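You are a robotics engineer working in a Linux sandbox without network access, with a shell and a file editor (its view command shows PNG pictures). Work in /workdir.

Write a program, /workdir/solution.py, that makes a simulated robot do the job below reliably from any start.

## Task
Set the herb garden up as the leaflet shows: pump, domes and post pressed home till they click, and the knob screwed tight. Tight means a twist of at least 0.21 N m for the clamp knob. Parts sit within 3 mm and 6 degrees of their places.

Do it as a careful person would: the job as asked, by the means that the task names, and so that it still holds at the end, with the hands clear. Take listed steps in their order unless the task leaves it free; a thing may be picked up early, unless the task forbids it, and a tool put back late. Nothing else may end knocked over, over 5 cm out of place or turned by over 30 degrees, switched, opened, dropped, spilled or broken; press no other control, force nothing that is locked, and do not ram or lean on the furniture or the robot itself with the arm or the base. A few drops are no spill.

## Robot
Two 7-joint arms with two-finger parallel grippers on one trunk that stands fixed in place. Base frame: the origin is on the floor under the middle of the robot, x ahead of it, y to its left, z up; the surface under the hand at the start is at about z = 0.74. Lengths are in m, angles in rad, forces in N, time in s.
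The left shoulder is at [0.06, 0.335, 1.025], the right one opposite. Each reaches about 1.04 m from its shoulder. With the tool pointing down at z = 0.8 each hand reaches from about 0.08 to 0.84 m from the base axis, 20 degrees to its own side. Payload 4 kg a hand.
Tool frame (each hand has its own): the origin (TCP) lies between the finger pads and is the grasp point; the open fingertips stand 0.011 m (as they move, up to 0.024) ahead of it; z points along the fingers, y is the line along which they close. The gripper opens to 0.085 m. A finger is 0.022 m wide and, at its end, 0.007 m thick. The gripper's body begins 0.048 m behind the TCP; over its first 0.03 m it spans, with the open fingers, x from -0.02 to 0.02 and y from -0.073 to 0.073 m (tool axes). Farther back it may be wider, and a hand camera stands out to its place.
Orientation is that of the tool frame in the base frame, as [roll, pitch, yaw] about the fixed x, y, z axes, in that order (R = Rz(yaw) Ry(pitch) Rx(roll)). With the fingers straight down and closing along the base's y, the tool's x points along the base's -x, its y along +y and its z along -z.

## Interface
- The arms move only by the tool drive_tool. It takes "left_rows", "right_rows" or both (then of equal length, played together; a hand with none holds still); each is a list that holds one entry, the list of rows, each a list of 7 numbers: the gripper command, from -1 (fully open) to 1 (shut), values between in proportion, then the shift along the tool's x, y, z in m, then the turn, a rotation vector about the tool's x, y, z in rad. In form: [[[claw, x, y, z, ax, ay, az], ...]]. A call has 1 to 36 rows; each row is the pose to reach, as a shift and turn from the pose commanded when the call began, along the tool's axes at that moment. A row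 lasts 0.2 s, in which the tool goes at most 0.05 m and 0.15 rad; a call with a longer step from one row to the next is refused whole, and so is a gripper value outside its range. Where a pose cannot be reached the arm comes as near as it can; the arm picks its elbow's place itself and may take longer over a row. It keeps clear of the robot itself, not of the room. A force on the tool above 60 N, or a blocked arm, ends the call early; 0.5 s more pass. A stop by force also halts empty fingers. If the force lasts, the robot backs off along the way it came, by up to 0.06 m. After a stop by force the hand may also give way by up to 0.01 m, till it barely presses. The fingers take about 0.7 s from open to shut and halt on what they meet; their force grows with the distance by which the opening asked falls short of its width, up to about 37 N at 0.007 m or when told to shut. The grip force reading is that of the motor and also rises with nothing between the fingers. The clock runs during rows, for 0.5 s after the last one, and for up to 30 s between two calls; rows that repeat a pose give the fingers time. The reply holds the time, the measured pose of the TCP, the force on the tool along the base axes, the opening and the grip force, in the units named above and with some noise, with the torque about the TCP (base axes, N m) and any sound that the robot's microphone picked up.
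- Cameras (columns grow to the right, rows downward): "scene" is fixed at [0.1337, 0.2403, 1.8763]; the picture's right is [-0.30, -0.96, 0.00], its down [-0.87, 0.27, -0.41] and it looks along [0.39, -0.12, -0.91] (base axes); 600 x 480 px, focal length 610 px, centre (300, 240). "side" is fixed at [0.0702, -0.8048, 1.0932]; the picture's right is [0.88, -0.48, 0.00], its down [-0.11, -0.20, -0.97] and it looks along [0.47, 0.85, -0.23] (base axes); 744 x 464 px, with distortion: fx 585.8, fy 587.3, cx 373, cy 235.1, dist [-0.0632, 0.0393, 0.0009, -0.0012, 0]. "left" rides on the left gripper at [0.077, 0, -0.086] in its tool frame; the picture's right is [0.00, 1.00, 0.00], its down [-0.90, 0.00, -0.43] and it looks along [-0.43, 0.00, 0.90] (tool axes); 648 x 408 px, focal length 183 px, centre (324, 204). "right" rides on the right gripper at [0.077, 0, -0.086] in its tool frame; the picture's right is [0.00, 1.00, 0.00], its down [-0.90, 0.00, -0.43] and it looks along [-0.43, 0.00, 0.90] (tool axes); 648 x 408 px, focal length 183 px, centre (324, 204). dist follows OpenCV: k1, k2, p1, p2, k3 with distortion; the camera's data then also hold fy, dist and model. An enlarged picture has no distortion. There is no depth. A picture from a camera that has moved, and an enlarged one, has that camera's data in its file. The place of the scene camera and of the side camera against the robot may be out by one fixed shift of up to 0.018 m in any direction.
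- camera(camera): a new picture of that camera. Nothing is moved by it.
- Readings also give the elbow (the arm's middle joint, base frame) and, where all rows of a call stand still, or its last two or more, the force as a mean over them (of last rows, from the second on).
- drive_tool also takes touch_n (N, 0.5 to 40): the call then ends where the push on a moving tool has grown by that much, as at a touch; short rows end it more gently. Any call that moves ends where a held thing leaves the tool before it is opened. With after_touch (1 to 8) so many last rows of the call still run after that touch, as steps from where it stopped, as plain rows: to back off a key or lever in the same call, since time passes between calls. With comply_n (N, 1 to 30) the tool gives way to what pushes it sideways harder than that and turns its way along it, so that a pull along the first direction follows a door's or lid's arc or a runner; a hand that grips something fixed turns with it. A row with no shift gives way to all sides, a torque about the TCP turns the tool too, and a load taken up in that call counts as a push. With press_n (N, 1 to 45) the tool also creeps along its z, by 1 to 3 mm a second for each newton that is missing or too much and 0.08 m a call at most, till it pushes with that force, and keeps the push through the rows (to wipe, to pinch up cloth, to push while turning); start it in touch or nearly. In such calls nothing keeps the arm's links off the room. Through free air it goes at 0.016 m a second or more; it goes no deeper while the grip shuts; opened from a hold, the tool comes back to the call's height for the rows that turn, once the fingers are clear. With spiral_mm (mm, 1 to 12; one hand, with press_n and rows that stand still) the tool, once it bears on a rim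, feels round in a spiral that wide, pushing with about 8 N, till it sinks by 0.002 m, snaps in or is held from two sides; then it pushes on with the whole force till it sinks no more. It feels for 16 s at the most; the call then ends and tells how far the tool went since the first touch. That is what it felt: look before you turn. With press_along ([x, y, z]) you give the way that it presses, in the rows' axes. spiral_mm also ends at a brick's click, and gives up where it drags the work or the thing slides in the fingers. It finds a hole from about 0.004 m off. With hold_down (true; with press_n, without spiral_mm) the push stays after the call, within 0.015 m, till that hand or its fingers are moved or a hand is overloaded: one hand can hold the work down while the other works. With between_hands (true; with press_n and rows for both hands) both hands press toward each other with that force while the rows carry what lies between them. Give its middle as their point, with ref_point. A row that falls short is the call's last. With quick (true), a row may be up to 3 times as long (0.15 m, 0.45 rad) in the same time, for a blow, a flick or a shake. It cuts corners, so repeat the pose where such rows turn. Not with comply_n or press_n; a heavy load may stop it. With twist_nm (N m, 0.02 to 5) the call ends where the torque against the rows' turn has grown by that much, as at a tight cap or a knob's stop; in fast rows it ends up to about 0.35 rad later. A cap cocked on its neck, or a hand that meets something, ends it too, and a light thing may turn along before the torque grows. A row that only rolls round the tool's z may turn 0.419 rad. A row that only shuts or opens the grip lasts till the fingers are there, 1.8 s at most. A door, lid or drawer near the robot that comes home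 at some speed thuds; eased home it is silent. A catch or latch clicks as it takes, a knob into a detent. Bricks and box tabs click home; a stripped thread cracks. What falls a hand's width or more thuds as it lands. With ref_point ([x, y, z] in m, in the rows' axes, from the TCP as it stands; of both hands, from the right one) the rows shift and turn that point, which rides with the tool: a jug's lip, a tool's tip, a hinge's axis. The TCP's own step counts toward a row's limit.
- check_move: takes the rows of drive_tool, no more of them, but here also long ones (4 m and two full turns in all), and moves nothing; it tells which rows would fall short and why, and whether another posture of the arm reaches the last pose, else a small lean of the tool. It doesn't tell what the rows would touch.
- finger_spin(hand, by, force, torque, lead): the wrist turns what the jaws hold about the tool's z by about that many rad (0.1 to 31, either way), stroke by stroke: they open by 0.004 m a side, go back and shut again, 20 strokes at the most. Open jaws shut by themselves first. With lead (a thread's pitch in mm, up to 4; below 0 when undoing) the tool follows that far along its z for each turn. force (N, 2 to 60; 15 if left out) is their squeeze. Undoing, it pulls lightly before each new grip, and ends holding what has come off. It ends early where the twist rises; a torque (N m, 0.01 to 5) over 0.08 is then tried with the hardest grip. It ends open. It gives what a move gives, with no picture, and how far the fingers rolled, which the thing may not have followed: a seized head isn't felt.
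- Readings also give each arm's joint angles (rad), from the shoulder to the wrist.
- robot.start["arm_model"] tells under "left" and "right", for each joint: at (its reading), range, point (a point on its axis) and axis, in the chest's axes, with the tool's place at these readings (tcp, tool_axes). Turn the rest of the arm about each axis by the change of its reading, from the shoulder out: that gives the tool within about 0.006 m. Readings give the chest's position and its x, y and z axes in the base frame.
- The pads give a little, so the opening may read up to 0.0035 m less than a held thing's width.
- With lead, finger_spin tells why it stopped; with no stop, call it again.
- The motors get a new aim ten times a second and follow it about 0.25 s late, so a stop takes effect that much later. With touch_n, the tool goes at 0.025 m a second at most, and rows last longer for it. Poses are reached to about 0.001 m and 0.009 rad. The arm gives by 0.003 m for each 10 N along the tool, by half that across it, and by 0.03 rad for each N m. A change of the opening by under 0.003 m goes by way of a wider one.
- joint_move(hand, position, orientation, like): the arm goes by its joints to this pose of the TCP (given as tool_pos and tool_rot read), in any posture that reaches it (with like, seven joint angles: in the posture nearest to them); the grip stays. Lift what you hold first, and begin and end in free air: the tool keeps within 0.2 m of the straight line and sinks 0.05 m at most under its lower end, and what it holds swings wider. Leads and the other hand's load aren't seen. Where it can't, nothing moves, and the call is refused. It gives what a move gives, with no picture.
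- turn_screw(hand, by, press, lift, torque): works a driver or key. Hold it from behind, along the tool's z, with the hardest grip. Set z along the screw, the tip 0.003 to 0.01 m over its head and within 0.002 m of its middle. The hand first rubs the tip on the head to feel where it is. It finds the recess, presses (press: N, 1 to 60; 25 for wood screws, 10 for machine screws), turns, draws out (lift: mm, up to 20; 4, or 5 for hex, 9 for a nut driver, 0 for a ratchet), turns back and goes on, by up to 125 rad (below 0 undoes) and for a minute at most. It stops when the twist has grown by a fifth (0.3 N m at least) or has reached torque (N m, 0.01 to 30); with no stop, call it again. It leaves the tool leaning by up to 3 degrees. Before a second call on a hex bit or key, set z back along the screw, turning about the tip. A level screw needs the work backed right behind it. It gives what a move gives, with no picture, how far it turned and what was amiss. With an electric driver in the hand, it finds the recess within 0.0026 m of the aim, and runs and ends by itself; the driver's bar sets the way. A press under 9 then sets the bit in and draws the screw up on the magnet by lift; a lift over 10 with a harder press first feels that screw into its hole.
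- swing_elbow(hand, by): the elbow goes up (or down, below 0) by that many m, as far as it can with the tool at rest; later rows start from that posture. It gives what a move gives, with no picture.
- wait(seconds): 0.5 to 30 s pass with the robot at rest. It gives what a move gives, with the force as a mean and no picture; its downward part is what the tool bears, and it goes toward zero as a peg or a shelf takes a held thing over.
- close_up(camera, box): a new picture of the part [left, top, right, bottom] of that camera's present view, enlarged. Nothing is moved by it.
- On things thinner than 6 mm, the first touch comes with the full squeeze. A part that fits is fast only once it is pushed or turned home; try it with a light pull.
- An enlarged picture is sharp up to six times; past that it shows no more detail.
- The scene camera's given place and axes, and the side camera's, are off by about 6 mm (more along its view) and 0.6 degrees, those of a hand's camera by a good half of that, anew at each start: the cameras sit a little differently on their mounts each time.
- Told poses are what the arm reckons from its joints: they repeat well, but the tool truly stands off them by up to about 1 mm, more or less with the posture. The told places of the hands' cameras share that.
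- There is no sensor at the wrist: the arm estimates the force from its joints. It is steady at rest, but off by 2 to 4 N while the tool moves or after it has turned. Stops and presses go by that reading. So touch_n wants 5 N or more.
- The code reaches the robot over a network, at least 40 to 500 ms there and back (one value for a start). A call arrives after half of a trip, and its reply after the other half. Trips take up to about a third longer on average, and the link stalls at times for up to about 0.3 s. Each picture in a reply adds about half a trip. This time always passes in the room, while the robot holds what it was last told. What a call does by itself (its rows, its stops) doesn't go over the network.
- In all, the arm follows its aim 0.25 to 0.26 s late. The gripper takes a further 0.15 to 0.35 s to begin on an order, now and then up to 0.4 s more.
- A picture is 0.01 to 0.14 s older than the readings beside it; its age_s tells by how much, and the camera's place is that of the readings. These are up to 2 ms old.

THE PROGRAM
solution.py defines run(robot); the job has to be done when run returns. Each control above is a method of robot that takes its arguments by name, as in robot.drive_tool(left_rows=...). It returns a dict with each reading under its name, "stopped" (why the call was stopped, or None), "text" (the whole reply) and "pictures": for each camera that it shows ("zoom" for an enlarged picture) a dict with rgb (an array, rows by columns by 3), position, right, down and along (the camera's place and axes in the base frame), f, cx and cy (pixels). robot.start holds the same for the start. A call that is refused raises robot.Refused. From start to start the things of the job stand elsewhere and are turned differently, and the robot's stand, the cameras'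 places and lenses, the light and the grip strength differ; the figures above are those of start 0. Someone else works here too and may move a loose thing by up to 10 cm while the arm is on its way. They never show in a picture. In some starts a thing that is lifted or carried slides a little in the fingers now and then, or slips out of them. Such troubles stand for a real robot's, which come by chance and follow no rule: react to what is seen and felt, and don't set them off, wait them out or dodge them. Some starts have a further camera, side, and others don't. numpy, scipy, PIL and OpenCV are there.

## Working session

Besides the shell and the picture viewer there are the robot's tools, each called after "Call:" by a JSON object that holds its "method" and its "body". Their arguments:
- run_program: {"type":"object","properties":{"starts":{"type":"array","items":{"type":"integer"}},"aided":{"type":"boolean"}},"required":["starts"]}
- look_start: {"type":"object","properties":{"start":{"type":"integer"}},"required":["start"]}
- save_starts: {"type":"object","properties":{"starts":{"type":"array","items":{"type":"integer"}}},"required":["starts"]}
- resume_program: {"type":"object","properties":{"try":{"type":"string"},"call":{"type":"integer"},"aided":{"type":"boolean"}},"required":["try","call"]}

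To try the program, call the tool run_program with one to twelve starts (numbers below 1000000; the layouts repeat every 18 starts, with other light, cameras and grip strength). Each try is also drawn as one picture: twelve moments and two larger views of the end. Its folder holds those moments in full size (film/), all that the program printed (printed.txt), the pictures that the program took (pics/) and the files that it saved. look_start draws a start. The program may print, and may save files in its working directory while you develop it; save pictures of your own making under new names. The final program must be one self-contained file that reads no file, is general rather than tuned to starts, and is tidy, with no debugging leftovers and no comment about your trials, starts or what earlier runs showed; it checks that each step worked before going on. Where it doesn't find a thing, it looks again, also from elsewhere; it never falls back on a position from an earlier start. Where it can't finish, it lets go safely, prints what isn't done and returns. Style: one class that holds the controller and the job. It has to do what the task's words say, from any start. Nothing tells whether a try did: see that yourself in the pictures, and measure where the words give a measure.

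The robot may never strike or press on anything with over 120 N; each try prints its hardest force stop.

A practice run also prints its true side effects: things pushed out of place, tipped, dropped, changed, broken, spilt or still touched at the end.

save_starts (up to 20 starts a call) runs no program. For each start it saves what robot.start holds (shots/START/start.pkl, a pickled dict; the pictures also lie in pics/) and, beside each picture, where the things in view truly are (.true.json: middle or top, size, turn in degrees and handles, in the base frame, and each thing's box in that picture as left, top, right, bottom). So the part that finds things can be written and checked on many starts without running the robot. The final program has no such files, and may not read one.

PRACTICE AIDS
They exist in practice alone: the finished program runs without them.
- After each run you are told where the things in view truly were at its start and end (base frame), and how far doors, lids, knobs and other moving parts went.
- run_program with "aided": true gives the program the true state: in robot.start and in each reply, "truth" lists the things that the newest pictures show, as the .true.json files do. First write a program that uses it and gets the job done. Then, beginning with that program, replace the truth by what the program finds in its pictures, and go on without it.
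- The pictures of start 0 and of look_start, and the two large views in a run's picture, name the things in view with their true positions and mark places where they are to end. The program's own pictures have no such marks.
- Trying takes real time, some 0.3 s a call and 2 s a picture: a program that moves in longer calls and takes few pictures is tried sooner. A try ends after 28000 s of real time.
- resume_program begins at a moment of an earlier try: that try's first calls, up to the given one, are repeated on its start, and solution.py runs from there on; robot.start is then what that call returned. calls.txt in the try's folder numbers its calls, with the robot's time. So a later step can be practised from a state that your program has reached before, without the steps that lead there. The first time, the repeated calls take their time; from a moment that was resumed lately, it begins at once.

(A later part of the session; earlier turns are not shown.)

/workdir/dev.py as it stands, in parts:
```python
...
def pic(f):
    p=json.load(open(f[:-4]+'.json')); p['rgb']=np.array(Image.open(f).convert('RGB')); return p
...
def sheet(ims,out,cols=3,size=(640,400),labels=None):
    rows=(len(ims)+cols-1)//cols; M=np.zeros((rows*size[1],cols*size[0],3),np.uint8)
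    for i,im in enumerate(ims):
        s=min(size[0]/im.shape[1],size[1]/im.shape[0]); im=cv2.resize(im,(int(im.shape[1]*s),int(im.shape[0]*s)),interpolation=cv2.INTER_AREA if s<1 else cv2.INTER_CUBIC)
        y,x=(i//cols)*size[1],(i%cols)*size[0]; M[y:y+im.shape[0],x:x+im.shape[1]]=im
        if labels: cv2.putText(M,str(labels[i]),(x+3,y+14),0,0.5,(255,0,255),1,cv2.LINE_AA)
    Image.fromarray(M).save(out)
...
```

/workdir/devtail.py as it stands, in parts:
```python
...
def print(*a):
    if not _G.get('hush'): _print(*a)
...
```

View /workdir/v/s.png

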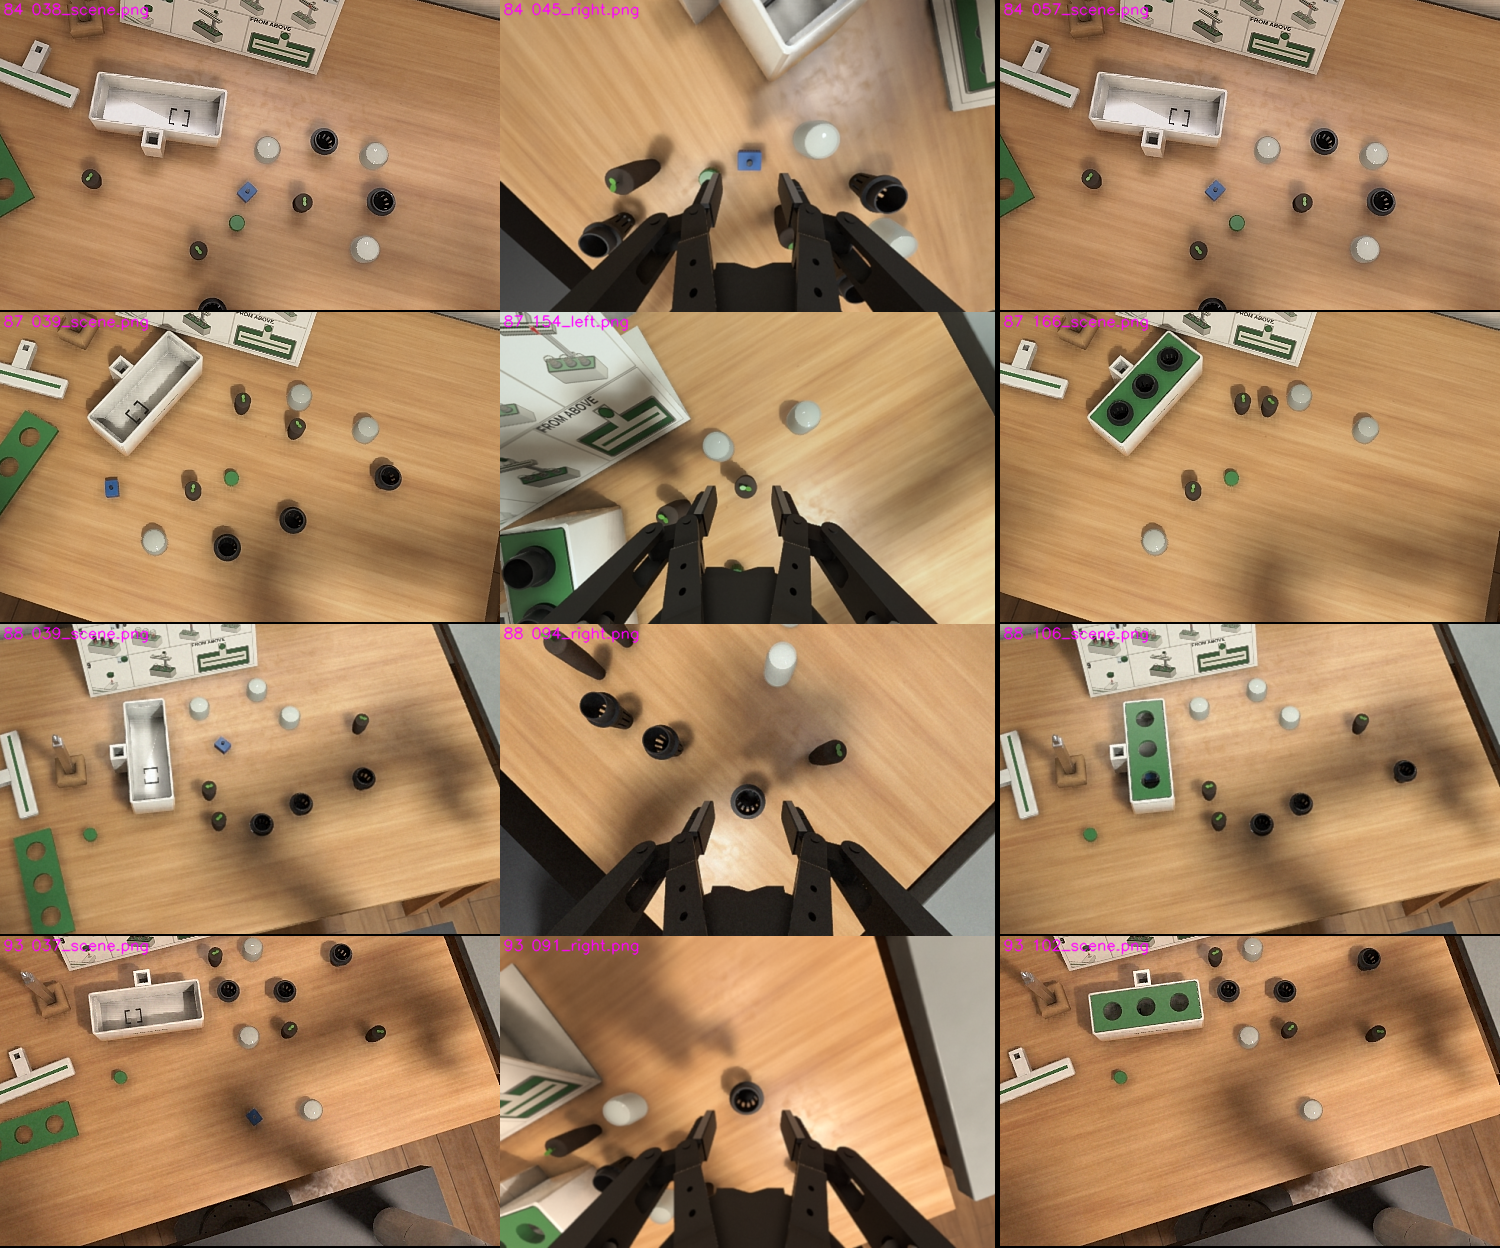

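Call:
{"method": "run_program", "body": {"starts": [96,97,98,99,100,101,114,115,116,117,118,119]}}

```text
start 96: the program ran to its end; ended at 969 s after 343 calls; force stops 0; side effects: none; picture: runs/047_start96/film.png
truly, at the start (base frame, m): herb garden tank middle [0.666, 0.111, 0.78], turned -88.0 degrees; planting deck middle [0.385, 0.286, 0.746], turned 162.0 degrees; net basket middle [0.505, 0.158, 0.765], turned 105.0 degrees; basil seed plug middle [0.472, -0.159, 0.769], turned 167.0 degrees; net basket middle [0.503, 0.04, 0.765], turned 2.0 degrees; basil seed plug middle [0.375, -0.254, 0.769], turned -60.0 degrees; net basket middle [0.592, -0.283, 0.765], turned 94.0 degrees; basil seed plug middle [0.651, -0.117, 0.769], turned 90.0 degrees; grow light hood middle [0.488, 0.519, 0.75], turned -50.0 degrees; water pump middle [0.467, -0.046, 0.755], turned -63.0 degrees; grow dome middle [0.768, -0.27, 0.76], turned 56.0 degrees; grow dome middle [0.746, -0.092, 0.76], turned 29.0 degrees; grow dome middle [0.567, -0.13, 0.76], turned -177.0 degrees; lamp post middle [0.734, 0.335, 0.847], turned -119.0 degrees; clamp knob middle [0.388, 0.12, 0.75], turned 175.0 degrees; packing block middle [0.734, 0.335, 0.757], turned -119.0 degrees
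truly, at the end (base frame, m): herb garden tank middle [0.6, 0.113, 0.78], turned -87.0 degrees; planting deck middle [0.583, 0.112, 0.814], turned 93.0 degrees; net basket middle [0.579, 0.187, 0.809], turned 107.0 degrees; basil seed plug middle [0.579, 0.187, 0.817], turned 176.0 degrees; net basket middle [0.582, 0.113, 0.809], turned 6.0 degrees; basil seed plug middle [0.586, 0.038, 0.817], turned 3.0 degrees; net basket middle [0.587, 0.037, 0.809], turned 82.0 degrees; basil seed plug middle [0.582, 0.114, 0.817], turned 62.0 degrees; grow light hood middle [0.612, 0.114, 0.965], turned -88.0 degrees; water pump middle [0.581, 0.15, 0.763], turned -88.0 degrees; grow dome middle [0.587, 0.037, 0.843], turned 89.0 degrees; grow dome middle [0.579, 0.187, 0.843], turned 31.0 degrees; grow dome middle [0.582, 0.113, 0.843], turned -175.0 degrees; lamp post middle [0.648, 0.116, 0.887], turned -87.0 degrees; clamp knob middle [0.648, 0.116, 0.985], turned 127.0 degrees
Setback: the fingers did not get hold of the plug
Done: all parts are home and the knob is tight.

start 97: the program ran to its end; ended at 1039 s after 321 calls; force stops 0; side effects: none; picture: runs/047_start97/film.png
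truly, at the start (base frame, m): herb garden tank middle [0.637, 0.171, 0.78], turned -90.0 degrees; planting deck middle [0.428, 0.459, 0.746], turned 33.0 degrees; net basket middle [0.758, -0.057, 0.765], turned 88.0 degrees; basil seed plug middle [0.424, -0.115, 0.769], turned -60.0 degrees; net basket middle [0.576, -0.347, 0.765], turned -176.0 degrees; basil seed plug middle [0.666, 0.003, 0.769], turned 78.0 degrees; net basket middle [0.509, -0.117, 0.765], turned 64.0 degrees; basil seed plug middle [0.598, -0.17, 0.769], turned -169.0 degrees; grow light hood middle [0.637, 0.442, 0.75], turned -83.0 degrees; water pump middle [0.419, 0.162, 0.755], turned -23.0 degrees; grow dome middle [0.758, 0.2, 0.76], turned 117.0 degrees; grow dome middle [0.511, 0.112, 0.76], turned 49.0 degrees; grow dome middle [0.795, -0.179, 0.76], turned -77.0 degrees; lamp post middle [0.776, 0.365, 0.847], turned -90.0 degrees; clamp knob middle [0.501, 0.188, 0.75], turned -139.0 degrees
truly, at the end (base frame, m): herb garden tank middle [0.62, 0.171, 0.78], turned -91.0 degrees; planting deck middle [0.602, 0.172, 0.814], turned 90.0 degrees; net basket middle [0.603, 0.247, 0.809], turned 73.0 degrees; basil seed plug middle [0.601, 0.173, 0.817], turned -31.0 degrees; net basket middle [0.601, 0.097, 0.809], turned -117.0 degrees; basil seed plug middle [0.603, 0.247, 0.817], turned 91.0 degrees; net basket middle [0.602, 0.173, 0.809], turned 94.0 degrees; basil seed plug middle [0.601, 0.097, 0.817], turned -170.0 degrees; grow light hood middle [0.632, 0.171, 0.965], turned -91.0 degrees; water pump middle [0.602, 0.209, 0.763], turned 89.0 degrees; grow dome middle [0.603, 0.247, 0.843], turned 71.0 degrees; grow dome middle [0.602, 0.173, 0.843], turned -11.0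 degrees; grow dome middle [0.601, 0.097, 0.843], turned -76.0 degrees; lamp post middle [0.668, 0.171, 0.887], turned -91.0 degrees; clamp knob middle [0.668, 0.171, 0.985], turned -127.0 degrees
Done: all parts are home and the knob is tight.

start 98: the program ran to its end; ended at 1100 s after 345 calls; force stops 0; side effects: none; picture: runs/047_start98/film.png
truly, at the start (base frame, m): herb garden tank middle [0.643, 0.183, 0.78], turned -89.0 degrees; planting deck middle [0.408, 0.422, 0.746], turned -83.0 degrees; net basket middle [0.512, -0.298, 0.765], turned 104.0 degrees; basil seed plug middle [0.593, -0.319, 0.769], turned 54.0 degrees; net basket middle [0.705, -0.06, 0.765], turned 91.0 degrees; basil seed plug middle [0.745, 0.048, 0.769], turned 85.0 degrees; net basket middle [0.53, 0.116, 0.765], turned -9.0 degrees; basil seed plug middle [0.56, -0.193, 0.769], turned -96.0 degrees; grow light hood middle [0.629, 0.494, 0.75], turned -88.0 degrees; water pump middle [0.625, 0.345, 0.755], turned -19.0 degrees; grow dome middle [0.63, -0.244, 0.76], turned -91.0 degrees; grow dome middle [0.556, -0.043, 0.76], turned 106.0 degrees; grow dome middle [0.716, -0.181, 0.76], turned 128.0 degrees; lamp post middle [0.735, 0.36, 0.847], turned -90.0 degrees; clamp knob middle [0.537, 0.257, 0.75], turned -132.0 degrees
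truly, at the end (base frame, m): herb garden tank middle [0.63, 0.214, 0.78], turned -88.0 degrees; planting deck middle [0.612, 0.213, 0.814], turned -88.0 degrees; net basket middle [0.614, 0.138, 0.809], turned 91.0 degrees; basil seed plug middle [0.614, 0.138, 0.817], turned 102.0 degrees; net basket middle [0.612, 0.213, 0.809], turned 135.0 degrees; basil seed plug middle [0.612, 0.288, 0.817], turned 86.0 degrees; net basket middle [0.611, 0.288, 0.809], turned -37.0 degrees; basil seed plug middle [0.612, 0.213, 0.817], turned -89.0 degrees; grow light hood middle [0.642, 0.214, 0.965], turned -88.0 degrees; water pump middle [0.611, 0.251, 0.763], turned -89.0 degrees; grow dome middle [0.614, 0.138, 0.843], turned -43.0 degrees; grow dome middle [0.611, 0.288, 0.843], turned 124.0 degrees; grow dome middle [0.612, 0.213, 0.843], turned -171.0 degrees; lamp post middle [0.678, 0.215, 0.887], turned -88.0 degrees; clamp knob middle [0.678, 0.215, 0.985], turned 92.0 degrees
Done: all parts are home and the knob is tight.

start 99: the program ran to its end; ended at 946 s after 361 calls; force stops 0; side effects: none; picture: runs/047_start99/film.png
truly, at the start (base frame, m): herb garden tank middle [0.749, 0.232, 0.78], turned 94.0 degrees; planting deck middle [0.422, 0.569, 0.746], turned -3.0 degrees; net basket middle [0.615, 0.273, 0.765], turned -117.0 degrees; basil seed plug middle [0.495, 0.302, 0.769], turned 146.0 degrees; net basket middle [0.424, 0.172, 0.765], turned 169.0 degrees; basil seed plug middle [0.463, 0.019, 0.769], turned 105.0 degrees; net basket middle [0.556, 0.161, 0.765], turned -16.0 degrees; basil seed plug middle [0.528, 0.037, 0.769], turned 11.0 degrees; grow light hood middle [0.661, 0.57, 0.75], turned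 -87.0 degrees; water pump middle [0.496, 0.382, 0.755], turned 143.0 degrees; grow dome middle [0.63, -0.143, 0.76], turned 119.0 degrees; grow dome middle [0.664, -0.033, 0.76], turned -17.0 degrees; grow dome middle [0.63, 0.072, 0.76], turned 177.0 degrees; lamp post middle [0.801, 0.477, 0.847], turned -81.0 degrees; clamp knob middle [0.582, 0.409, 0.75], turned -50.0 degrees
truly, at the end (base frame, m): herb garden tank middle [0.699, 0.235, 0.78], turned 104.0 degrees; planting deck middle [0.717, 0.239, 0.814], turned -76.0 degrees; net basket middle [0.698, 0.312, 0.809], turned -165.0 degrees; basil seed plug middle [0.698, 0.312, 0.817], turned 175.0 degrees; net basket middle [0.716, 0.24, 0.809], turned -87.0 degrees; basil seed plug middle [0.735, 0.166, 0.817], turned 105.0 degrees; net basket middle [0.734, 0.167, 0.809], turned 13.0 degrees; basil seed plug middle [0.716, 0.24, 0.817], turned 26.0 degrees; grow light hood middle [0.687, 0.232, 0.965], turned 104.0 degrees; water pump middle [0.725, 0.203, 0.763], turned 104.0 degrees; grow dome middle [0.734, 0.167, 0.843], turned 149.0 degrees; grow dome middle [0.716, 0.24, 0.843], turned -33.0 degrees; grow dome middle [0.698, 0.312, 0.843], turned 175.0 degrees; lamp post middle [0.652, 0.223, 0.887], turned -76.0 degrees; clamp knob middle [0.652, 0.223, 0.985], turned -89.0 degrees
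Done: all parts are home and the knob is tight.

start 100: the program ran to its end; ended at 1244 s after 468 calls; force stops 0; side effects: none; picture: runs/047_start100/film.png
truly, at the start (base frame, m): herb garden tank middle [0.74, 0.117, 0.78], turned -89.0 degrees; planting deck middle [0.45, 0.298, 0.746], turned 7.0 degrees; net basket middle [0.582, 0.1, 0.765], turned 125.0 degrees; basil seed plug middle [0.686, -0.064, 0.769], turned 133.0 degrees; net basket middle [0.755, -0.297, 0.765], turned -34.0 degrees; basil seed plug middle [0.848, -0.191, 0.769], turned -17.0 degrees; net basket middle [0.485, 0.13, 0.765], turned 164.0 degrees; basil seed plug middle [0.519, -0.21, 0.769], turned 68.0 degrees; grow light hood middle [0.706, 0.397, 0.75], turned -90.0 degrees; water pump middle [0.618, 0.192, 0.755], turned 94.0 degrees; grow dome middle [0.563, -0.021, 0.76], turned 89.0 degrees; grow dome middle [0.815, -0.085, 0.76], turned 155.0 degrees; grow dome middle [0.432, -0.243, 0.76], turned -78.0 degrees; lamp post middle [0.893, 0.221, 0.847], turned -70.0 degrees; clamp knob middle [0.681, -0.297, 0.75], turned -129.0 degrees
truly, at the end (base frame, m): herb garden tank middle [0.604, 0.118, 0.78], turned -89.0 degrees; planting deck middle [0.586, 0.118, 0.814], turned 91.0 degrees; net basket middle [0.586, 0.118, 0.809], turned 95.0 degrees; basil seed plug middle [0.586, 0.195, 0.817], turned 161.0 degrees; net basket middle [0.588, 0.043, 0.809], turned -1.0 degrees; basil seed plug middle [0.588, 0.044, 0.817], turned -16.0 degrees; net basket middle [0.586, 0.194, 0.809], turned -180.0 degrees; basil seed plug middle [0.586, 0.118, 0.817], turned 31.0 degrees; grow light hood middle [0.617, 0.118, 0.965], turned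 -90.0 degrees; water pump middle [0.586, 0.156, 0.763], turned 91.0 degrees; grow dome middle [0.586, 0.194, 0.843], turned 89.0 degrees; grow dome middle [0.586, 0.118, 0.843], turned -175.0 degrees; grow dome middle [0.588, 0.043, 0.843], turned -17.0 degrees; lamp post middle [0.652, 0.119, 0.887], turned 180.0 degrees; clamp knob middle [0.652, 0.119, 0.985], turned -99.0 degrees
Setback: the plug slipped out of the fingers
Setback: the fingers did not get hold of the plug
Setback: the fingers did not get hold of the plug
Done: all parts are home and the knob is tight.

start 101: the program ran to its end; ended at 897 s after 326 calls; force stops 0; side effects: none; picture: runs/047_start101/film.png
truly, at the start (base frame, m): herb garden tank middle [0.759, 0.15, 0.78], turned -79.0 degrees; planting deck middle [0.463, 0.487, 0.746], turned -100.0 degrees; net basket middle [0.571, 0.335, 0.765], turned -80.0 degrees; basil seed plug middle [0.512, 0.144, 0.769], turned -152.0 degrees; net basket middle [0.408, 0.121, 0.765], turned -137.0 degrees; basil seed plug middle [0.806, -0.046, 0.769], turned -25.0 degrees; net basket middle [0.619, 0.138, 0.765], turned -168.0 degrees; basil seed plug middle [0.616, -0.207, 0.769], turned -177.0 degrees; grow light hood middle [0.744, 0.57, 0.75], turned -88.0 degrees; water pump middle [0.717, 0.357, 0.755], turned 82.0 degrees; grow dome middle [0.704, -0.126, 0.76], turned -88.0 degrees; grow dome middle [0.585, 0.023, 0.76], turned -98.0 degrees; grow dome middle [0.504, 0.004, 0.76], turned -62.0 degrees; lamp post middle [0.839, 0.471, 0.847], turned -87.0 degrees; clamp knob middle [0.524, -0.127, 0.75], turned 112.0 degrees; packing block middle [0.839, 0.471, 0.757], turned -87.0 degrees
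truly, at the end (base frame, m): herb garden tank middle [0.619, 0.154, 0.78], turned -75.0 degrees; planting deck middle [0.602, 0.149, 0.814], turned -75.0 degrees; net basket middle [0.584, 0.222, 0.809], turned -82.0 degrees; basil seed plug middle [0.584, 0.221, 0.817], turned -138.0 degrees; net basket middle [0.622, 0.076, 0.809], turned -77.0 degrees; basil seed plug middle [0.601, 0.148, 0.817], turned -11.0 degrees; net basket middle [0.602, 0.149, 0.809], turned 177.0 degrees; basil seed plug middle [0.622, 0.076, 0.817], turned -178.0 degrees; grow light hood middle [0.631, 0.157, 0.965], turned -76.0 degrees; water pump middle [0.593, 0.185, 0.763], turned 105.0 degrees; grow dome middle [0.622, 0.076, 0.843], turned -89.0 degrees; grow dome middle [0.584, 0.222, 0.843], turned -84.0 degrees; grow dome middle [0.602, 0.149, 0.843], turned -92.0 degrees; lamp post middle [0.666, 0.166, 0.887], turned -75.0 degrees; clamp knob middle [0.666, 0.166, 0.985], turned 162.0 degrees
Done: all parts are home and the knob is tight.

start 114: the program ran to its end; ended at 1029 s after 338 calls; force stops 0; side effects: none; picture: runs/047_start114/film.png
truly, at the start (base frame, m): herb garden tank middle [0.666, 0.111, 0.78], turned -88.0 degrees; planting deck middle [0.385, 0.286, 0.746], turned 162.0 degrees; net basket middle [0.505, 0.158, 0.765], turned 105.0 degrees; basil seed plug middle [0.472, -0.159, 0.769], turned 167.0 degrees; net basket middle [0.503, 0.04, 0.765], turned 2.0 degrees; basil seed plug middle [0.375, -0.254, 0.769], turned -60.0 degrees; net basket middle [0.592, -0.283, 0.765], turned 94.0 degrees; basil seed plug middle [0.651, -0.117, 0.769], turned 90.0 degrees; grow light hood middle [0.488, 0.519, 0.75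], turned -50.0 degrees; water pump middle [0.467, -0.046, 0.755], turned -63.0 degrees; grow dome middle [0.768, -0.27, 0.76], turned 56.0 degrees; grow dome middle [0.746, -0.092, 0.76], turned 29.0 degrees; grow dome middle [0.567, -0.13, 0.76], turned -177.0 degrees; lamp post middle [0.734, 0.335, 0.847], turned -119.0 degrees; clamp knob middle [0.388, 0.12, 0.75], turned 175.0 degrees
truly, at the end (base frame, m): herb garden tank middle [0.599, 0.111, 0.78], turned -87.0 degrees; planting deck middle [0.581, 0.11, 0.814], turned 93.0 degrees; net basket middle [0.577, 0.185, 0.809], turned 108.0 degrees; basil seed plug middle [0.581, 0.11, 0.817], turned -161.0 degrees; net basket middle [0.581, 0.11, 0.809], turned 6.0 degrees; basil seed plug middle [0.585, 0.033, 0.817], turned 3.0 degrees; net basket middle [0.585, 0.035, 0.809], turned 126.0 degrees; basil seed plug middle [0.578, 0.185, 0.817], turned 78.0 degrees; grow light hood middle [0.611, 0.111, 0.965], turned -88.0 degrees; water pump middle [0.579, 0.147, 0.763], turned -87.0 degrees; grow dome middle [0.585, 0.035, 0.843], turned 45.0 degrees; grow dome middle [0.577, 0.185, 0.843], turned 32.0 degrees; grow dome middle [0.581, 0.11, 0.843], turned -144.0 degrees; lamp post middle [0.647, 0.113, 0.887], turned -87.0 degrees; clamp knob middle [0.647, 0.113, 0.985], turned -114.0 degrees
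Setback: the deck slipped out of the fingers
Done: all parts are home and the knob is tight.

start 115: the program ran to its end; ended at 1057 s after 345 calls; force stops 0; side effects: none; picture: runs/047_start115/film.png
truly, at the start (base frame, m): herb garden tank middle [0.637, 0.171, 0.78], turned -90.0 degrees; planting deck middle [0.428, 0.459, 0.746], turned 33.0 degrees; net basket middle [0.758, -0.057, 0.765], turned 88.0 degrees; basil seed plug middle [0.424, -0.115, 0.769], turned -60.0 degrees; net basket middle [0.576, -0.347, 0.765], turned -176.0 degrees; basil seed plug middle [0.666, 0.003, 0.769], turned 78.0 degrees; net basket middle [0.509, -0.117, 0.765], turned 64.0 degrees; basil seed plug middle [0.598, -0.17, 0.769], turned -169.0 degrees; grow light hood middle [0.637, 0.442, 0.75], turned -83.0 degrees; water pump middle [0.419, 0.162, 0.755], turned -23.0 degrees; grow dome middle [0.758, 0.2, 0.76], turned 117.0 degrees; grow dome middle [0.511, 0.112, 0.76], turned 49.0 degrees; grow dome middle [0.795, -0.179, 0.76], turned -77.0 degrees; lamp post middle [0.776, 0.365, 0.847], turned -90.0 degrees; clamp knob middle [0.501, 0.188, 0.75], turned -139.0 degrees
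truly, at the end (base frame, m): herb garden tank middle [0.62, 0.172, 0.78], turned -90.0 degrees; planting deck middle [0.602, 0.172, 0.814], turned 90.0 degrees; net basket middle [0.601, 0.247, 0.809], turned 133.0 degrees; basil seed plug middle [0.601, 0.172, 0.817], turned -29.0 degrees; net basket middle [0.601, 0.096, 0.809], turned -116.0 degrees; basil seed plug middle [0.602, 0.247, 0.817], turned 92.0 degrees; net basket middle [0.601, 0.172, 0.809], turned 94.0 degrees; basil seed plug middle [0.602, 0.097, 0.817], turned -154.0 degrees; grow light hood middle [0.632, 0.171, 0.965], turned -90.0 degrees; water pump middle [0.602, 0.209, 0.763], turned 90.0 degrees; grow dome middle [0.601, 0.247, 0.843], turned 72.0 degrees; grow dome middle [0.601, 0.172, 0.843], turned -10.0 degrees; grow dome middle [0.601, 0.096, 0.843], turned -77.0 degrees; lamp post middle [0.668, 0.172, 0.887], turned -90.0 degrees; clamp knob middle [0.668, 0.172, 0.985], turned 145.0 degrees
Done: all parts are home and the knob is tight.

start 116: the program ran to its end; ended at 899 s after 320 calls; force stops 0; side effects: none; picture: runs/047_start116/film.png
truly, at the start (base frame, m): herb garden tank middle [0.643, 0.183, 0.78], turned -89.0 degrees; planting deck middle [0.408, 0.422, 0.746], turned -83.0 degrees; net basket middle [0.512, -0.298, 0.765], turned 104.0 degrees; basil seed plug middle [0.593, -0.319, 0.769], turned 54.0 degrees; net basket middle [0.705, -0.06, 0.765], turned 91.0 degrees; basil seed plug middle [0.745, 0.048, 0.769], turned 85.0 degrees; net basket middle [0.53, 0.116, 0.765], turned -9.0 degrees; basil seed plug middle [0.56, -0.193, 0.769], turned -96.0 degrees; grow light hood middle [0.629, 0.494, 0.75], turned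 -88.0 degrees; water pump middle [0.625, 0.345, 0.755], turned -19.0 degrees; grow dome middle [0.63, -0.244, 0.76], turned -91.0 degrees; grow dome middle [0.556, -0.043, 0.76], turned 106.0 degrees; grow dome middle [0.716, -0.181, 0.76], turned 128.0 degrees; lamp post middle [0.735, 0.36, 0.847], turned -90.0 degrees; clamp knob middle [0.537, 0.257, 0.75], turned -132.0 degrees; packing block middle [0.735, 0.36, 0.757], turned -90.0 degrees
truly, at the end (base frame, m): herb garden tank middle [0.634, 0.225, 0.78], turned -89.0 degrees; planting deck middle [0.617, 0.223, 0.814], turned -89.0 degrees; net basket middle [0.619, 0.149, 0.809], turned 90.0 degrees; basil seed plug middle [0.619, 0.149, 0.817], turned 115.0 degrees; net basket middle [0.617, 0.223, 0.809], turned 129.0 degrees; basil seed plug middle [0.616, 0.297, 0.817], turned 86.0 degrees; net basket middle [0.615, 0.298, 0.809], turned -38.0 degrees; basil seed plug middle [0.617, 0.222, 0.817], turned -94.0 degrees; grow light hood middle [0.647, 0.225, 0.965], turned -89.0 degrees; water pump middle [0.615, 0.262, 0.763], turned -89.0 degrees; grow dome middle [0.619, 0.149, 0.843], turned -44.0 degrees; grow dome middle [0.615, 0.298, 0.843], turned 123.0 degrees; grow dome middle [0.617, 0.223, 0.843], turned -177.0 degrees; lamp post middle [0.682, 0.226, 0.887], turned -89.0 degrees; clamp knob middle [0.682, 0.226, 0.985], turned -127.0 degrees
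Done: all parts are home and the knob is tight.

start 117: the program ran to its end; ended at 995 s after 375 calls; force stops 0; side effects: none; picture: runs/047_start117/film.png
truly, at the start (base frame, m): herb garden tank middle [0.749, 0.232, 0.78], turned 94.0 degrees; planting deck middle [0.422, 0.569, 0.746], turned -3.0 degrees; net basket middle [0.615, 0.273, 0.765], turned -117.0 degrees; basil seed plug middle [0.495, 0.302, 0.769], turned 146.0 degrees; net basket middle [0.424, 0.172, 0.765], turned 169.0 degrees; basil seed plug middle [0.463, 0.019, 0.769], turned 105.0 degrees; net basket middle [0.556, 0.161, 0.765], turned -16.0 degrees; basil seed plug middle [0.528, 0.037, 0.769], turned 11.0 degrees; grow light hood middle [0.661, 0.57, 0.75], turned -87.0 degrees; water pump middle [0.496, 0.382, 0.755], turned 143.0 degrees; grow dome middle [0.63, -0.143, 0.76], turned 119.0 degrees; grow dome middle [0.664, -0.033, 0.76], turned -17.0 degrees; grow dome middle [0.63, 0.072, 0.76], turned 177.0 degrees; lamp post middle [0.801, 0.477, 0.847], turned -81.0 degrees; clamp knob middle [0.582, 0.409, 0.75], turned -50.0 degrees
truly, at the end (base frame, m): herb garden tank middle [0.679, 0.151, 0.78], turned 100.0 degrees; planting deck middle [0.697, 0.155, 0.814], turned -80.0 degrees; net basket middle [0.683, 0.229, 0.809], turned -121.0 degrees; basil seed plug middle [0.683, 0.228, 0.817], turned 173.0 degrees; net basket middle [0.697, 0.155, 0.809], turned -165.0 degrees; basil seed plug middle [0.71, 0.081, 0.817], turned 100.0 degrees; net basket middle [0.711, 0.081, 0.809], turned 10.0 degrees; basil seed plug middle [0.696, 0.155, 0.817], turned -8.0 degrees; grow light hood middle [0.667, 0.149, 0.965], turned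 101.0 degrees; water pump middle [0.704, 0.117, 0.763], turned 101.0 degrees; grow dome middle [0.711, 0.081, 0.843], turned 146.0 degrees; grow dome middle [0.697, 0.155, 0.843], turned -66.0 degrees; grow dome middle [0.683, 0.229, 0.843], turned 127.0 degrees; lamp post middle [0.632, 0.142, 0.887], turned -79.0 degrees; clamp knob middle [0.632, 0.142, 0.985], turned -32.0 degrees
Setback: the fingers did not get hold of the tank
Done: all parts are home and the knob is tight.

start 118: the program ran to its end; ended at 1068 s after 359 calls; force stops 0; side effects: none; picture: runs/047_start118/film.png
truly, at the start (base frame, m): herb garden tank middle [0.74, 0.117, 0.78], turned -89.0 degrees; planting deck middle [0.45, 0.298, 0.746], turned 7.0 degrees; net basket middle [0.582, 0.1, 0.765], turned 125.0 degrees; basil seed plug middle [0.686, -0.064, 0.769], turned 133.0 degrees; net basket middle [0.755, -0.297, 0.765], turned -34.0 degrees; basil seed plug middle [0.848, -0.191, 0.769], turned -17.0 degrees; net basket middle [0.485, 0.13, 0.765], turned 164.0 degrees; basil seed plug middle [0.519, -0.21, 0.769], turned 68.0 degrees; grow light hood middle [0.706, 0.397, 0.75], turned -90.0 degrees; water pump middle [0.618, 0.192, 0.755], turned 94.0 degrees; grow dome middle [0.563, -0.021, 0.76], turned 89.0 degrees; grow dome middle [0.815, -0.085, 0.76], turned 155.0 degrees; grow dome middle [0.432, -0.243, 0.76], turned -78.0 degrees; lamp post middle [0.893, 0.221, 0.847], turned -70.0 degrees; clamp knob middle [0.681, -0.297, 0.75], turned -129.0 degrees
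truly, at the end (base frame, m): herb garden tank middle [0.603, 0.119, 0.78], turned -89.0 degrees; planting deck middle [0.586, 0.119, 0.814], turned 92.0 degrees; net basket middle [0.585, 0.119, 0.809], turned 111.0 degrees; basil seed plug middle [0.585, 0.194, 0.817], turned 120.0 degrees; net basket middle [0.587, 0.044, 0.809], turned -16.0 degrees; basil seed plug middle [0.586, 0.12, 0.817], turned -1.0 degrees; net basket middle [0.584, 0.193, 0.809], turned -178.0 degrees; basil seed plug middle [0.586, 0.045, 0.817], turned 80.0 degrees; grow light hood middle [0.615, 0.119, 0.965], turned -88.0 degrees; water pump middle [0.584, 0.156, 0.763], turned 91.0 degrees; grow dome middle [0.584, 0.193, 0.843], turned 59.0 degrees; grow dome middle [0.585, 0.119, 0.843], turned -175.0 degrees; grow dome middle [0.587, 0.044, 0.843], turned -16.0 degrees; lamp post middle [0.651, 0.12, 0.887], turned -179.0 degrees; clamp knob middle [0.651, 0.12, 0.985], turned -99.0 degrees
Done: all parts are home and the knob is tight.

start 119: the program ran to its end; ended at 956 s after 348 calls; force stops 0; side effects: none; picture: runs/047_start119/film.png
truly, at the start (base frame, m): herb garden tank middle [0.759, 0.15, 0.78], turned -79.0 degrees; planting deck middle [0.463, 0.487, 0.746], turned -100.0 degrees; net basket middle [0.571, 0.335, 0.765], turned -80.0 degrees; basil seed plug middle [0.512, 0.144, 0.769], turned -152.0 degrees; net basket middle [0.408, 0.121, 0.765], turned -137.0 degrees; basil seed plug middle [0.806, -0.046, 0.769], turned -25.0 degrees; net basket middle [0.619, 0.138, 0.765], turned -168.0 degrees; basil seed plug middle [0.616, -0.207, 0.769], turned -177.0 degrees; grow light hood middle [0.744, 0.57, 0.75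], turned -88.0 degrees; water pump middle [0.717, 0.357, 0.755], turned 82.0 degrees; grow dome middle [0.704, -0.126, 0.76], turned -88.0 degrees; grow dome middle [0.585, 0.023, 0.76], turned -98.0 degrees; grow dome middle [0.504, 0.004, 0.76], turned -62.0 degrees; lamp post middle [0.839, 0.471, 0.847], turned -87.0 degrees; clamp knob middle [0.524, -0.127, 0.75], turned 112.0 degrees
truly, at the end (base frame, m): herb garden tank middle [0.622, 0.173, 0.78], turned -75.0 degrees; planting deck middle [0.605, 0.168, 0.814], turned -75.0 degrees; net basket middle [0.587, 0.241, 0.809], turned -90.0 degrees; basil seed plug middle [0.588, 0.24, 0.817], turned -152.0 degrees; net basket middle [0.624, 0.095, 0.809], turned -77.0 degrees; basil seed plug middle [0.605, 0.168, 0.817], turned -11.0 degrees; net basket middle [0.605, 0.168, 0.809], turned 176.0 degrees; basil seed plug middle [0.625, 0.095, 0.817], turned -160.0 degrees; grow light hood middle [0.634, 0.176, 0.965], turned -75.0 degrees; water pump middle [0.595, 0.205, 0.763], turned 105.0 degrees; grow dome middle [0.624, 0.095, 0.843], turned -103.0 degrees; grow dome middle [0.587, 0.241, 0.843], turned -115.0 degrees; grow dome middle [0.605, 0.168, 0.843], turned -93.0 degrees; lamp post middle [0.668, 0.185, 0.887], turned -75.0 degrees; clamp knob middle [0.668, 0.185, 0.985], turned -167.0 degrees
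Setback: the fingers did not get hold of the basket
Done: all parts are home and the knob is tight.
```

```bash
cd /workdir; cat > tools/e047.txt <<'E'
96 600 113 -87 583 112 93 579 187 579 187 582 113 586 38 587 37 582 114 612 114 -88 581 150 -88 587 37 579 187 582 113 648 116 -87 648 116
97 620 171 -91 602 172 90 603 247 601 173 601 97 603 247 602 173 601 97 632 171 -91 602 209 89 603 247 602 173 601 97 668 171 -91 668 171
98 630 214 -88 612 213 -88 614 138 614 138 612 213 612 288 611 288 612 213 642 214 -88 611 251 -89 614 138 611 288 612 213 678 215 -88 678 215
99 699 235 104 717 239 -76 698 312 698 312 716 240 735 166 734 167 716 240 687 232 104 725 203 104 734 167 716 240 698 312 652 223 -76 652 223
100 604 118 -89 586 118 91 586 118 586 195 588 43 588 44 586 194 586 118 617 118 -90 586 156 91 586 194 586 118 588 43 652 119 180 652 119
101 619 154 -75 602 149 -75 584 222 584 221 622 76 601 148 602 149 622 76 631 157 -76 593 185 105 622 76 584 222 602 149 666 166 -75 666 166
114 599 111 -87 581 110 93 577 185 581 110 581 110 585 33 585 35 578 185 611 111 -88 579 147 -87 585 35 577 185 581 110 647 113 -87 647 113
115 620 172 -90 602 172 90 601 247 601 172 601 96 602 247 601 172 602 97 632 171 -90 602 209 90 601 247 601 172 601 96 668 172 -90 668 172
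116 634 225 -89 617 223 -89 619 149 619 149 617 223 616 297 615 298 617 222 647 225 -89 615 262 -89 619 149 615 298 617 223 682 226 -89 682 226
117 679 151 100 697 155 -80 683 229 683 228 697 155 710 81 711 81 696 155 667 149 101 704 117 101 711 81 697 155 683 229 632 142 -79 632 142
118 603 119 -89 586 119 92 585 119 585 194 587 44 586 120 584 193 586 45 615 119 -88 584 156 91 584 193 585 119 587 44 651 120 -179 651 120
119 622 173 -75 605 168 -75 587 241 588 240 624 95 605 168 605 168 625 95 634 176 -75 595 205 105 624 95 587 241 605 168 668 185 -75 668 185
E
python tools/endcheck.py tools/e047.txt; for s in 96 100 114 117 119; do echo $s $(ls runs/047_start$s/pics/*.png | xargs -n1 basename | grep scene); done; python - <<'E'
exec(open('dev.py').read())
ims=[];L=[]
for s in (96,100,114,117,119):
    d=f'runs/047_start{s}/pics/'
    fs=sorted(glob.glob(d+'*.png'),key=lambda f:int(os.path.basename(f).split('_')[0]))
    sc=[i for i,f in enumerate(fs) if 'scene' in f][2:]
    for i in sc:
        f=fs[i]; ims.append(pic(f)['rgb'][70:400,20:600]); L.append(f'{s} '+os.path.basename(f))
sheet(ims,'v/s.png',3,(520,296),L)
E
```

```text
96 vs tank pump 1.2 deck 1.1 bask 1.2 plug 1.9 dome 1.2 post 0.5 hood 0.4 knob 0.5 | vs host bask 1.4 plug 1.4 dome 0.0 | max turn 1
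97 vs tank pump 0.6 deck 0.7 bask 1.7 plug 1.9 dome 1.7 post 0.8 hood 0.3 knob 0.8 | vs host bask 1.0 plug 1.0 dome 0.0 | max turn 1
98 vs tank pump 0.4 deck 0.4 bask 1.7 plug 2.7 dome 1.7 post 0.7 hood 0.5 knob 0.7 | vs host bask 1.6 plug 1.0 dome 0.0 | max turn 1
99 vs tank pump 0.6 deck 0.6 bask 0.8 plug 0.8 dome 0.8 post 0.6 hood 0.6 knob 0.6 | vs host bask 1.4 plug 1.4 dome 0.0 | max turn 0
100 vs tank pump 1.1 deck 0.3 bask 1.9 plug 2.7 dome 1.9 post 0.2 hood 1.2 knob 0.2 | vs host bask 1.7 plug 1.0 dome 0.0 | max turn 1
101 vs tank pump 1.3 deck 0.6 bask 1.9 plug 2.0 dome 1.9 post 0.8 hood 0.6 knob 0.8 | vs host bask 1.5 plug 1.4 dome 0.0 | max turn 1
114 vs tank pump 0.5 deck 0.1 bask 0.2 plug 2.2 dome 0.2 post 0.5 hood 0.7 knob 0.5 | vs host bask 0.1 plug 2.0 dome 0.0 | max turn 1
115 vs tank pump 0.5 deck 0.1 bask 1.3 plug 0.9 dome 1.3 post 0.0 hood 1.0 knob 0.0 | vs host bask 1.4 plug 1.4 dome 0.0 | max turn 0
116 vs tank pump 0.3 deck 2.0 bask 2.0 plug 3.0 dome 2.0 post 0.2 hood 1.2 knob 0.2 | vs host bask 1.2 plug 1.4 dome 0.0 | max turn 0
117 vs tank pump 0.7 deck 0.9 bask 1.4 plug 1.2 dome 1.4 post 0.7 hood 0.4 knob 0.7 | vs host bask 1.0 plug 1.0 dome 0.0 | max turn 1
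118 vs tank pump 0.3 deck 1.1 bask 0.8 plug 1.7 dome 0.8 post 0.2 hood 0.3 knob 0.2 | vs host bask 1.6 plug 1.4 dome 0.0 | max turn 1
119 vs tank pump 0.5 deck 0.6 bask 1.9 plug 3.0 dome 1.9 post 0.6 hood 0.6 knob 0.6 | vs host bask 1.5 plug 1.4 dome 0.0 | max turn 0
96 000_scene.png 010_scene.png 039_scene.png 182_scene.png
100 000_scene.png 010_scene.png 039_scene.png 164_scene.png 246_scene.png 286_scene.png
114 000_scene.png 010_scene.png 039_scene.png 078_scene.png
117 000_scene.png 010_scene.png 039_scene.png 069_scene.png
119 000_scene.png 010_scene.png 039_scene.png 153_scene.png
```

View /workdir/v/s.png

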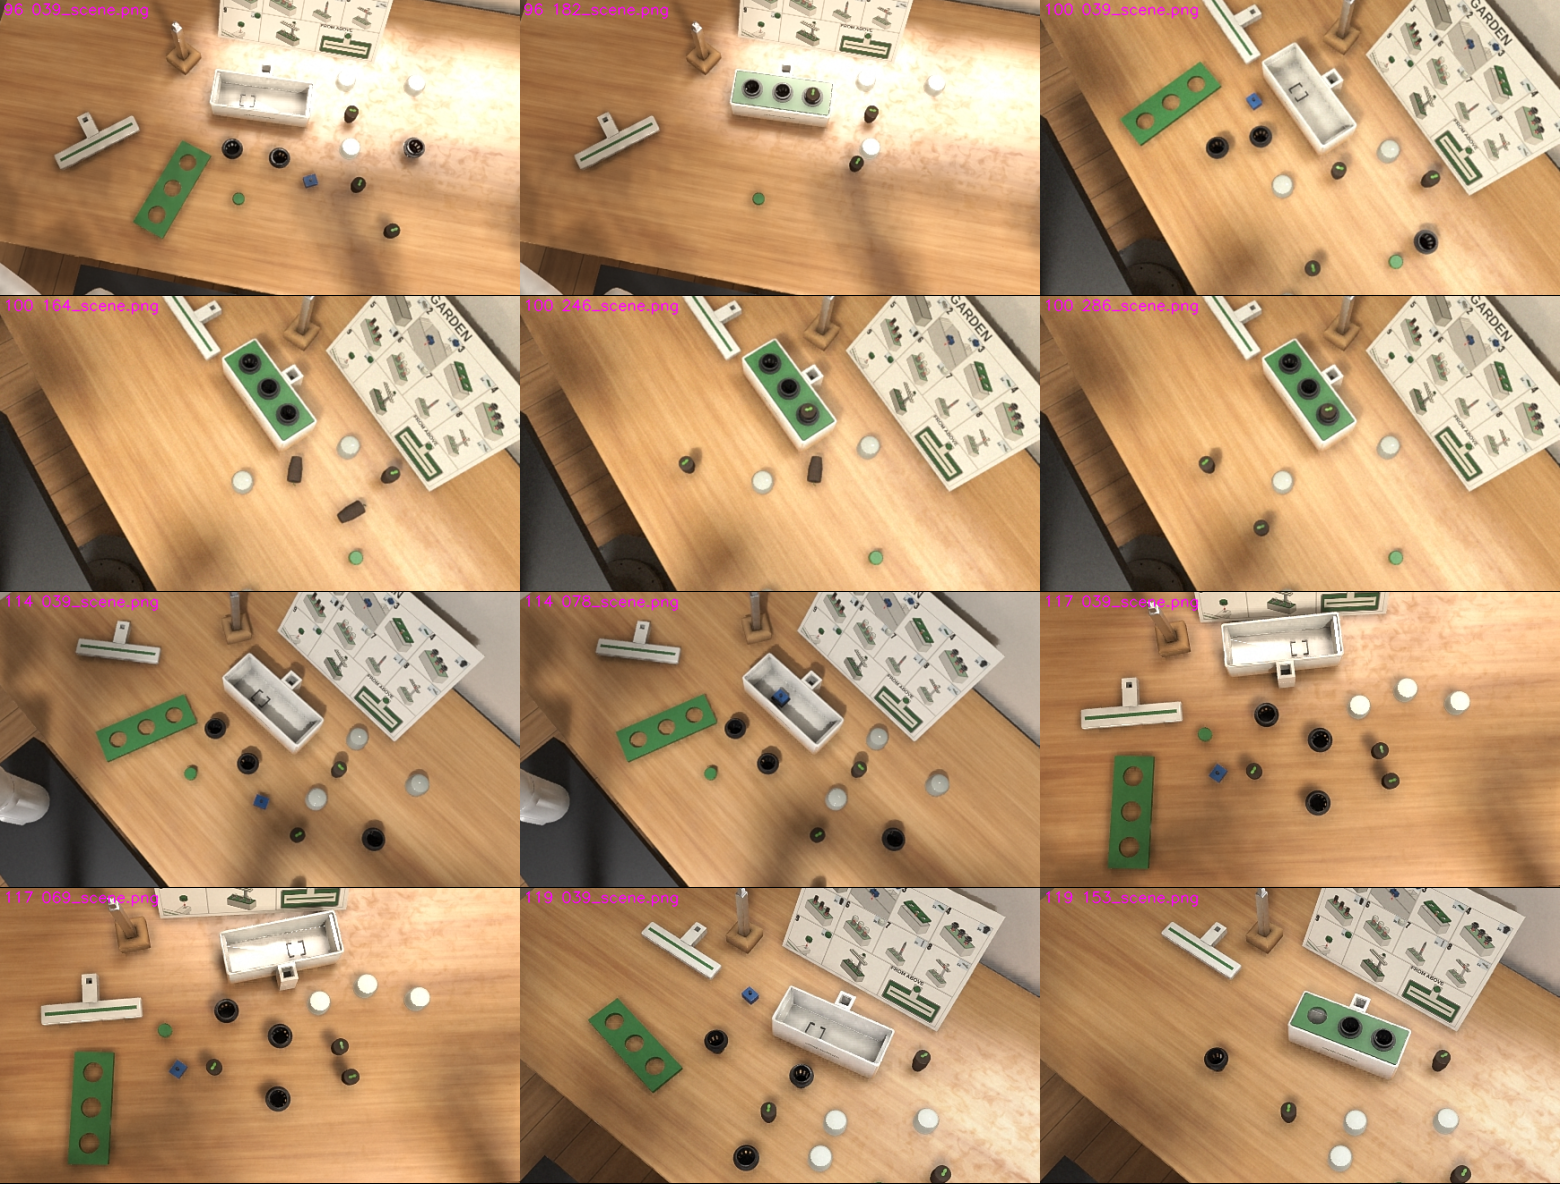

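```bash
cd /workdir && cat > tools/endprob.py <<'E'
"Plug offset against the tank, given that the truth is rounded and the parts have only so much play."
import sys,numpy as np
r=np.random.default_rng(0); N=1500000
for fn in sys.argv[1:]:
  for line in open(fn):
    v=list(map(float,line.split())); s=int(v.pop(0)); g=lambda n:np.array([v.pop(0) for _ in range(n)])
    tank,deck=g(3),g(3); bp=g(12).reshape(3,2,2); hood,pump=g(3),g(3); g(6); post=g(3)
    U=lambda:r.uniform(-.5,.5,N); P=lambda p:p[0]+U()+1j*(p[1]+U())
    a=np.exp(1j*np.radians(tank[2]+U())); o=P(tank)-18.1j*a; loc=lambda p:(P(p)-o)/a
    d=loc(deck); b=np.exp(1j*np.radians(deck[2]+U()))/a; b*=np.sign(b.real)
    ok=(abs(loc(post)-66.1j)<.7)&(abs(d.real)<1.4)&(abs(d.imag)+119*abs(b.imag)<1.7)
    worst=np.zeros(N)
    for k in range(3):
        q=loc(bp[k,0]); x=75*round(q.real.mean()/75); ok&=abs(q-d-x*b)<1.1
        q=loc(bp[k,1]); worst=np.maximum(worst,abs(q-75*round(q.real.mean()/75)))
    w=worst[ok]; print(s,'worst plug vs tank: median %.1f, 95%% %.1f, chance over 3 mm %.2f'%(np.median(w),np.percentile(w,95),(w>3).mean()) if len(w) else 'no sample',len(w))
E
python tools/endprob.py tools/e046.txt tools/e047.txt
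```

```text
84 worst plug vs tank: median 1.9, 95% 2.4, chance over 3 mm 0.00 118239
85 worst plug vs tank: median 2.7, 95% 3.3, chance over 3 mm 0.20 9668
86 worst plug vs tank: median 2.4, 95% 3.0, chance over 3 mm 0.05 133416
87 worst plug vs tank: median 2.4, 95% 3.0, chance over 3 mm 0.05 18532
88 worst plug vs tank: median 2.3, 95% 3.0, chance over 3 mm 0.05 333783
89 worst plug vs tank: median 1.5, 95% 2.2, chance over 3 mm 0.00 204692
90 worst plug vs tank: median 1.2, 95% 1.7, chance over 3 mm 0.00 221265
91 worst plug vs tank: median 1.9, 95% 2.5, chance over 3 mm 0.00 86265
92 worst plug vs tank: median 1.7, 95% 2.4, chance over 3 mm 0.00 351707
93 worst plug vs tank: median 1.4, 95% 2.1, chance over 3 mm 0.00 139661
94 worst plug vs tank: median 2.8, 95% 3.4, chance over 3 mm 0.30 208876
95 worst plug vs tank: median 1.9, 95% 2.6, chance over 3 mm 0.00 163983
96 worst plug vs tank: median 1.9, 95% 2.6, chance over 3 mm 0.00 75138
97 worst plug vs tank: median 1.9, 95% 2.5, chance over 3 mm 0.00 42784
98 worst plug vs tank: median 2.5, 95% 3.3, chance over 3 mm 0.15 71876
99 worst plug vs tank: median 1.2, 95% 1.6, chance over 3 mm 0.00 32520
100 worst plug vs tank: median 2.7, 95% 3.5, chance over 3 mm 0.26 56521
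101 worst plug vs tank: median 1.9, 95% 2.5, chance over 3 mm 0.00 45294
114 worst plug vs tank: median 2.1, 95% 2.8, chance over 3 mm 0.02 561853
115 worst plug vs tank: median 1.1, 95% 1.6, chance over 3 mm 0.00 66075
116 worst plug vs tank: median 3.0, 95% 3.5, chance over 3 mm 0.47 48002
117 worst plug vs tank: median 1.4, 95% 2.0, chance over 3 mm 0.00 131479
118 worst plug vs tank: median 2.0, 95% 2.6, chance over 3 mm 0.00 12990
119 worst plug vs tank: median 2.9, 95% 3.6, chance over 3 mm 0.43 76713
```

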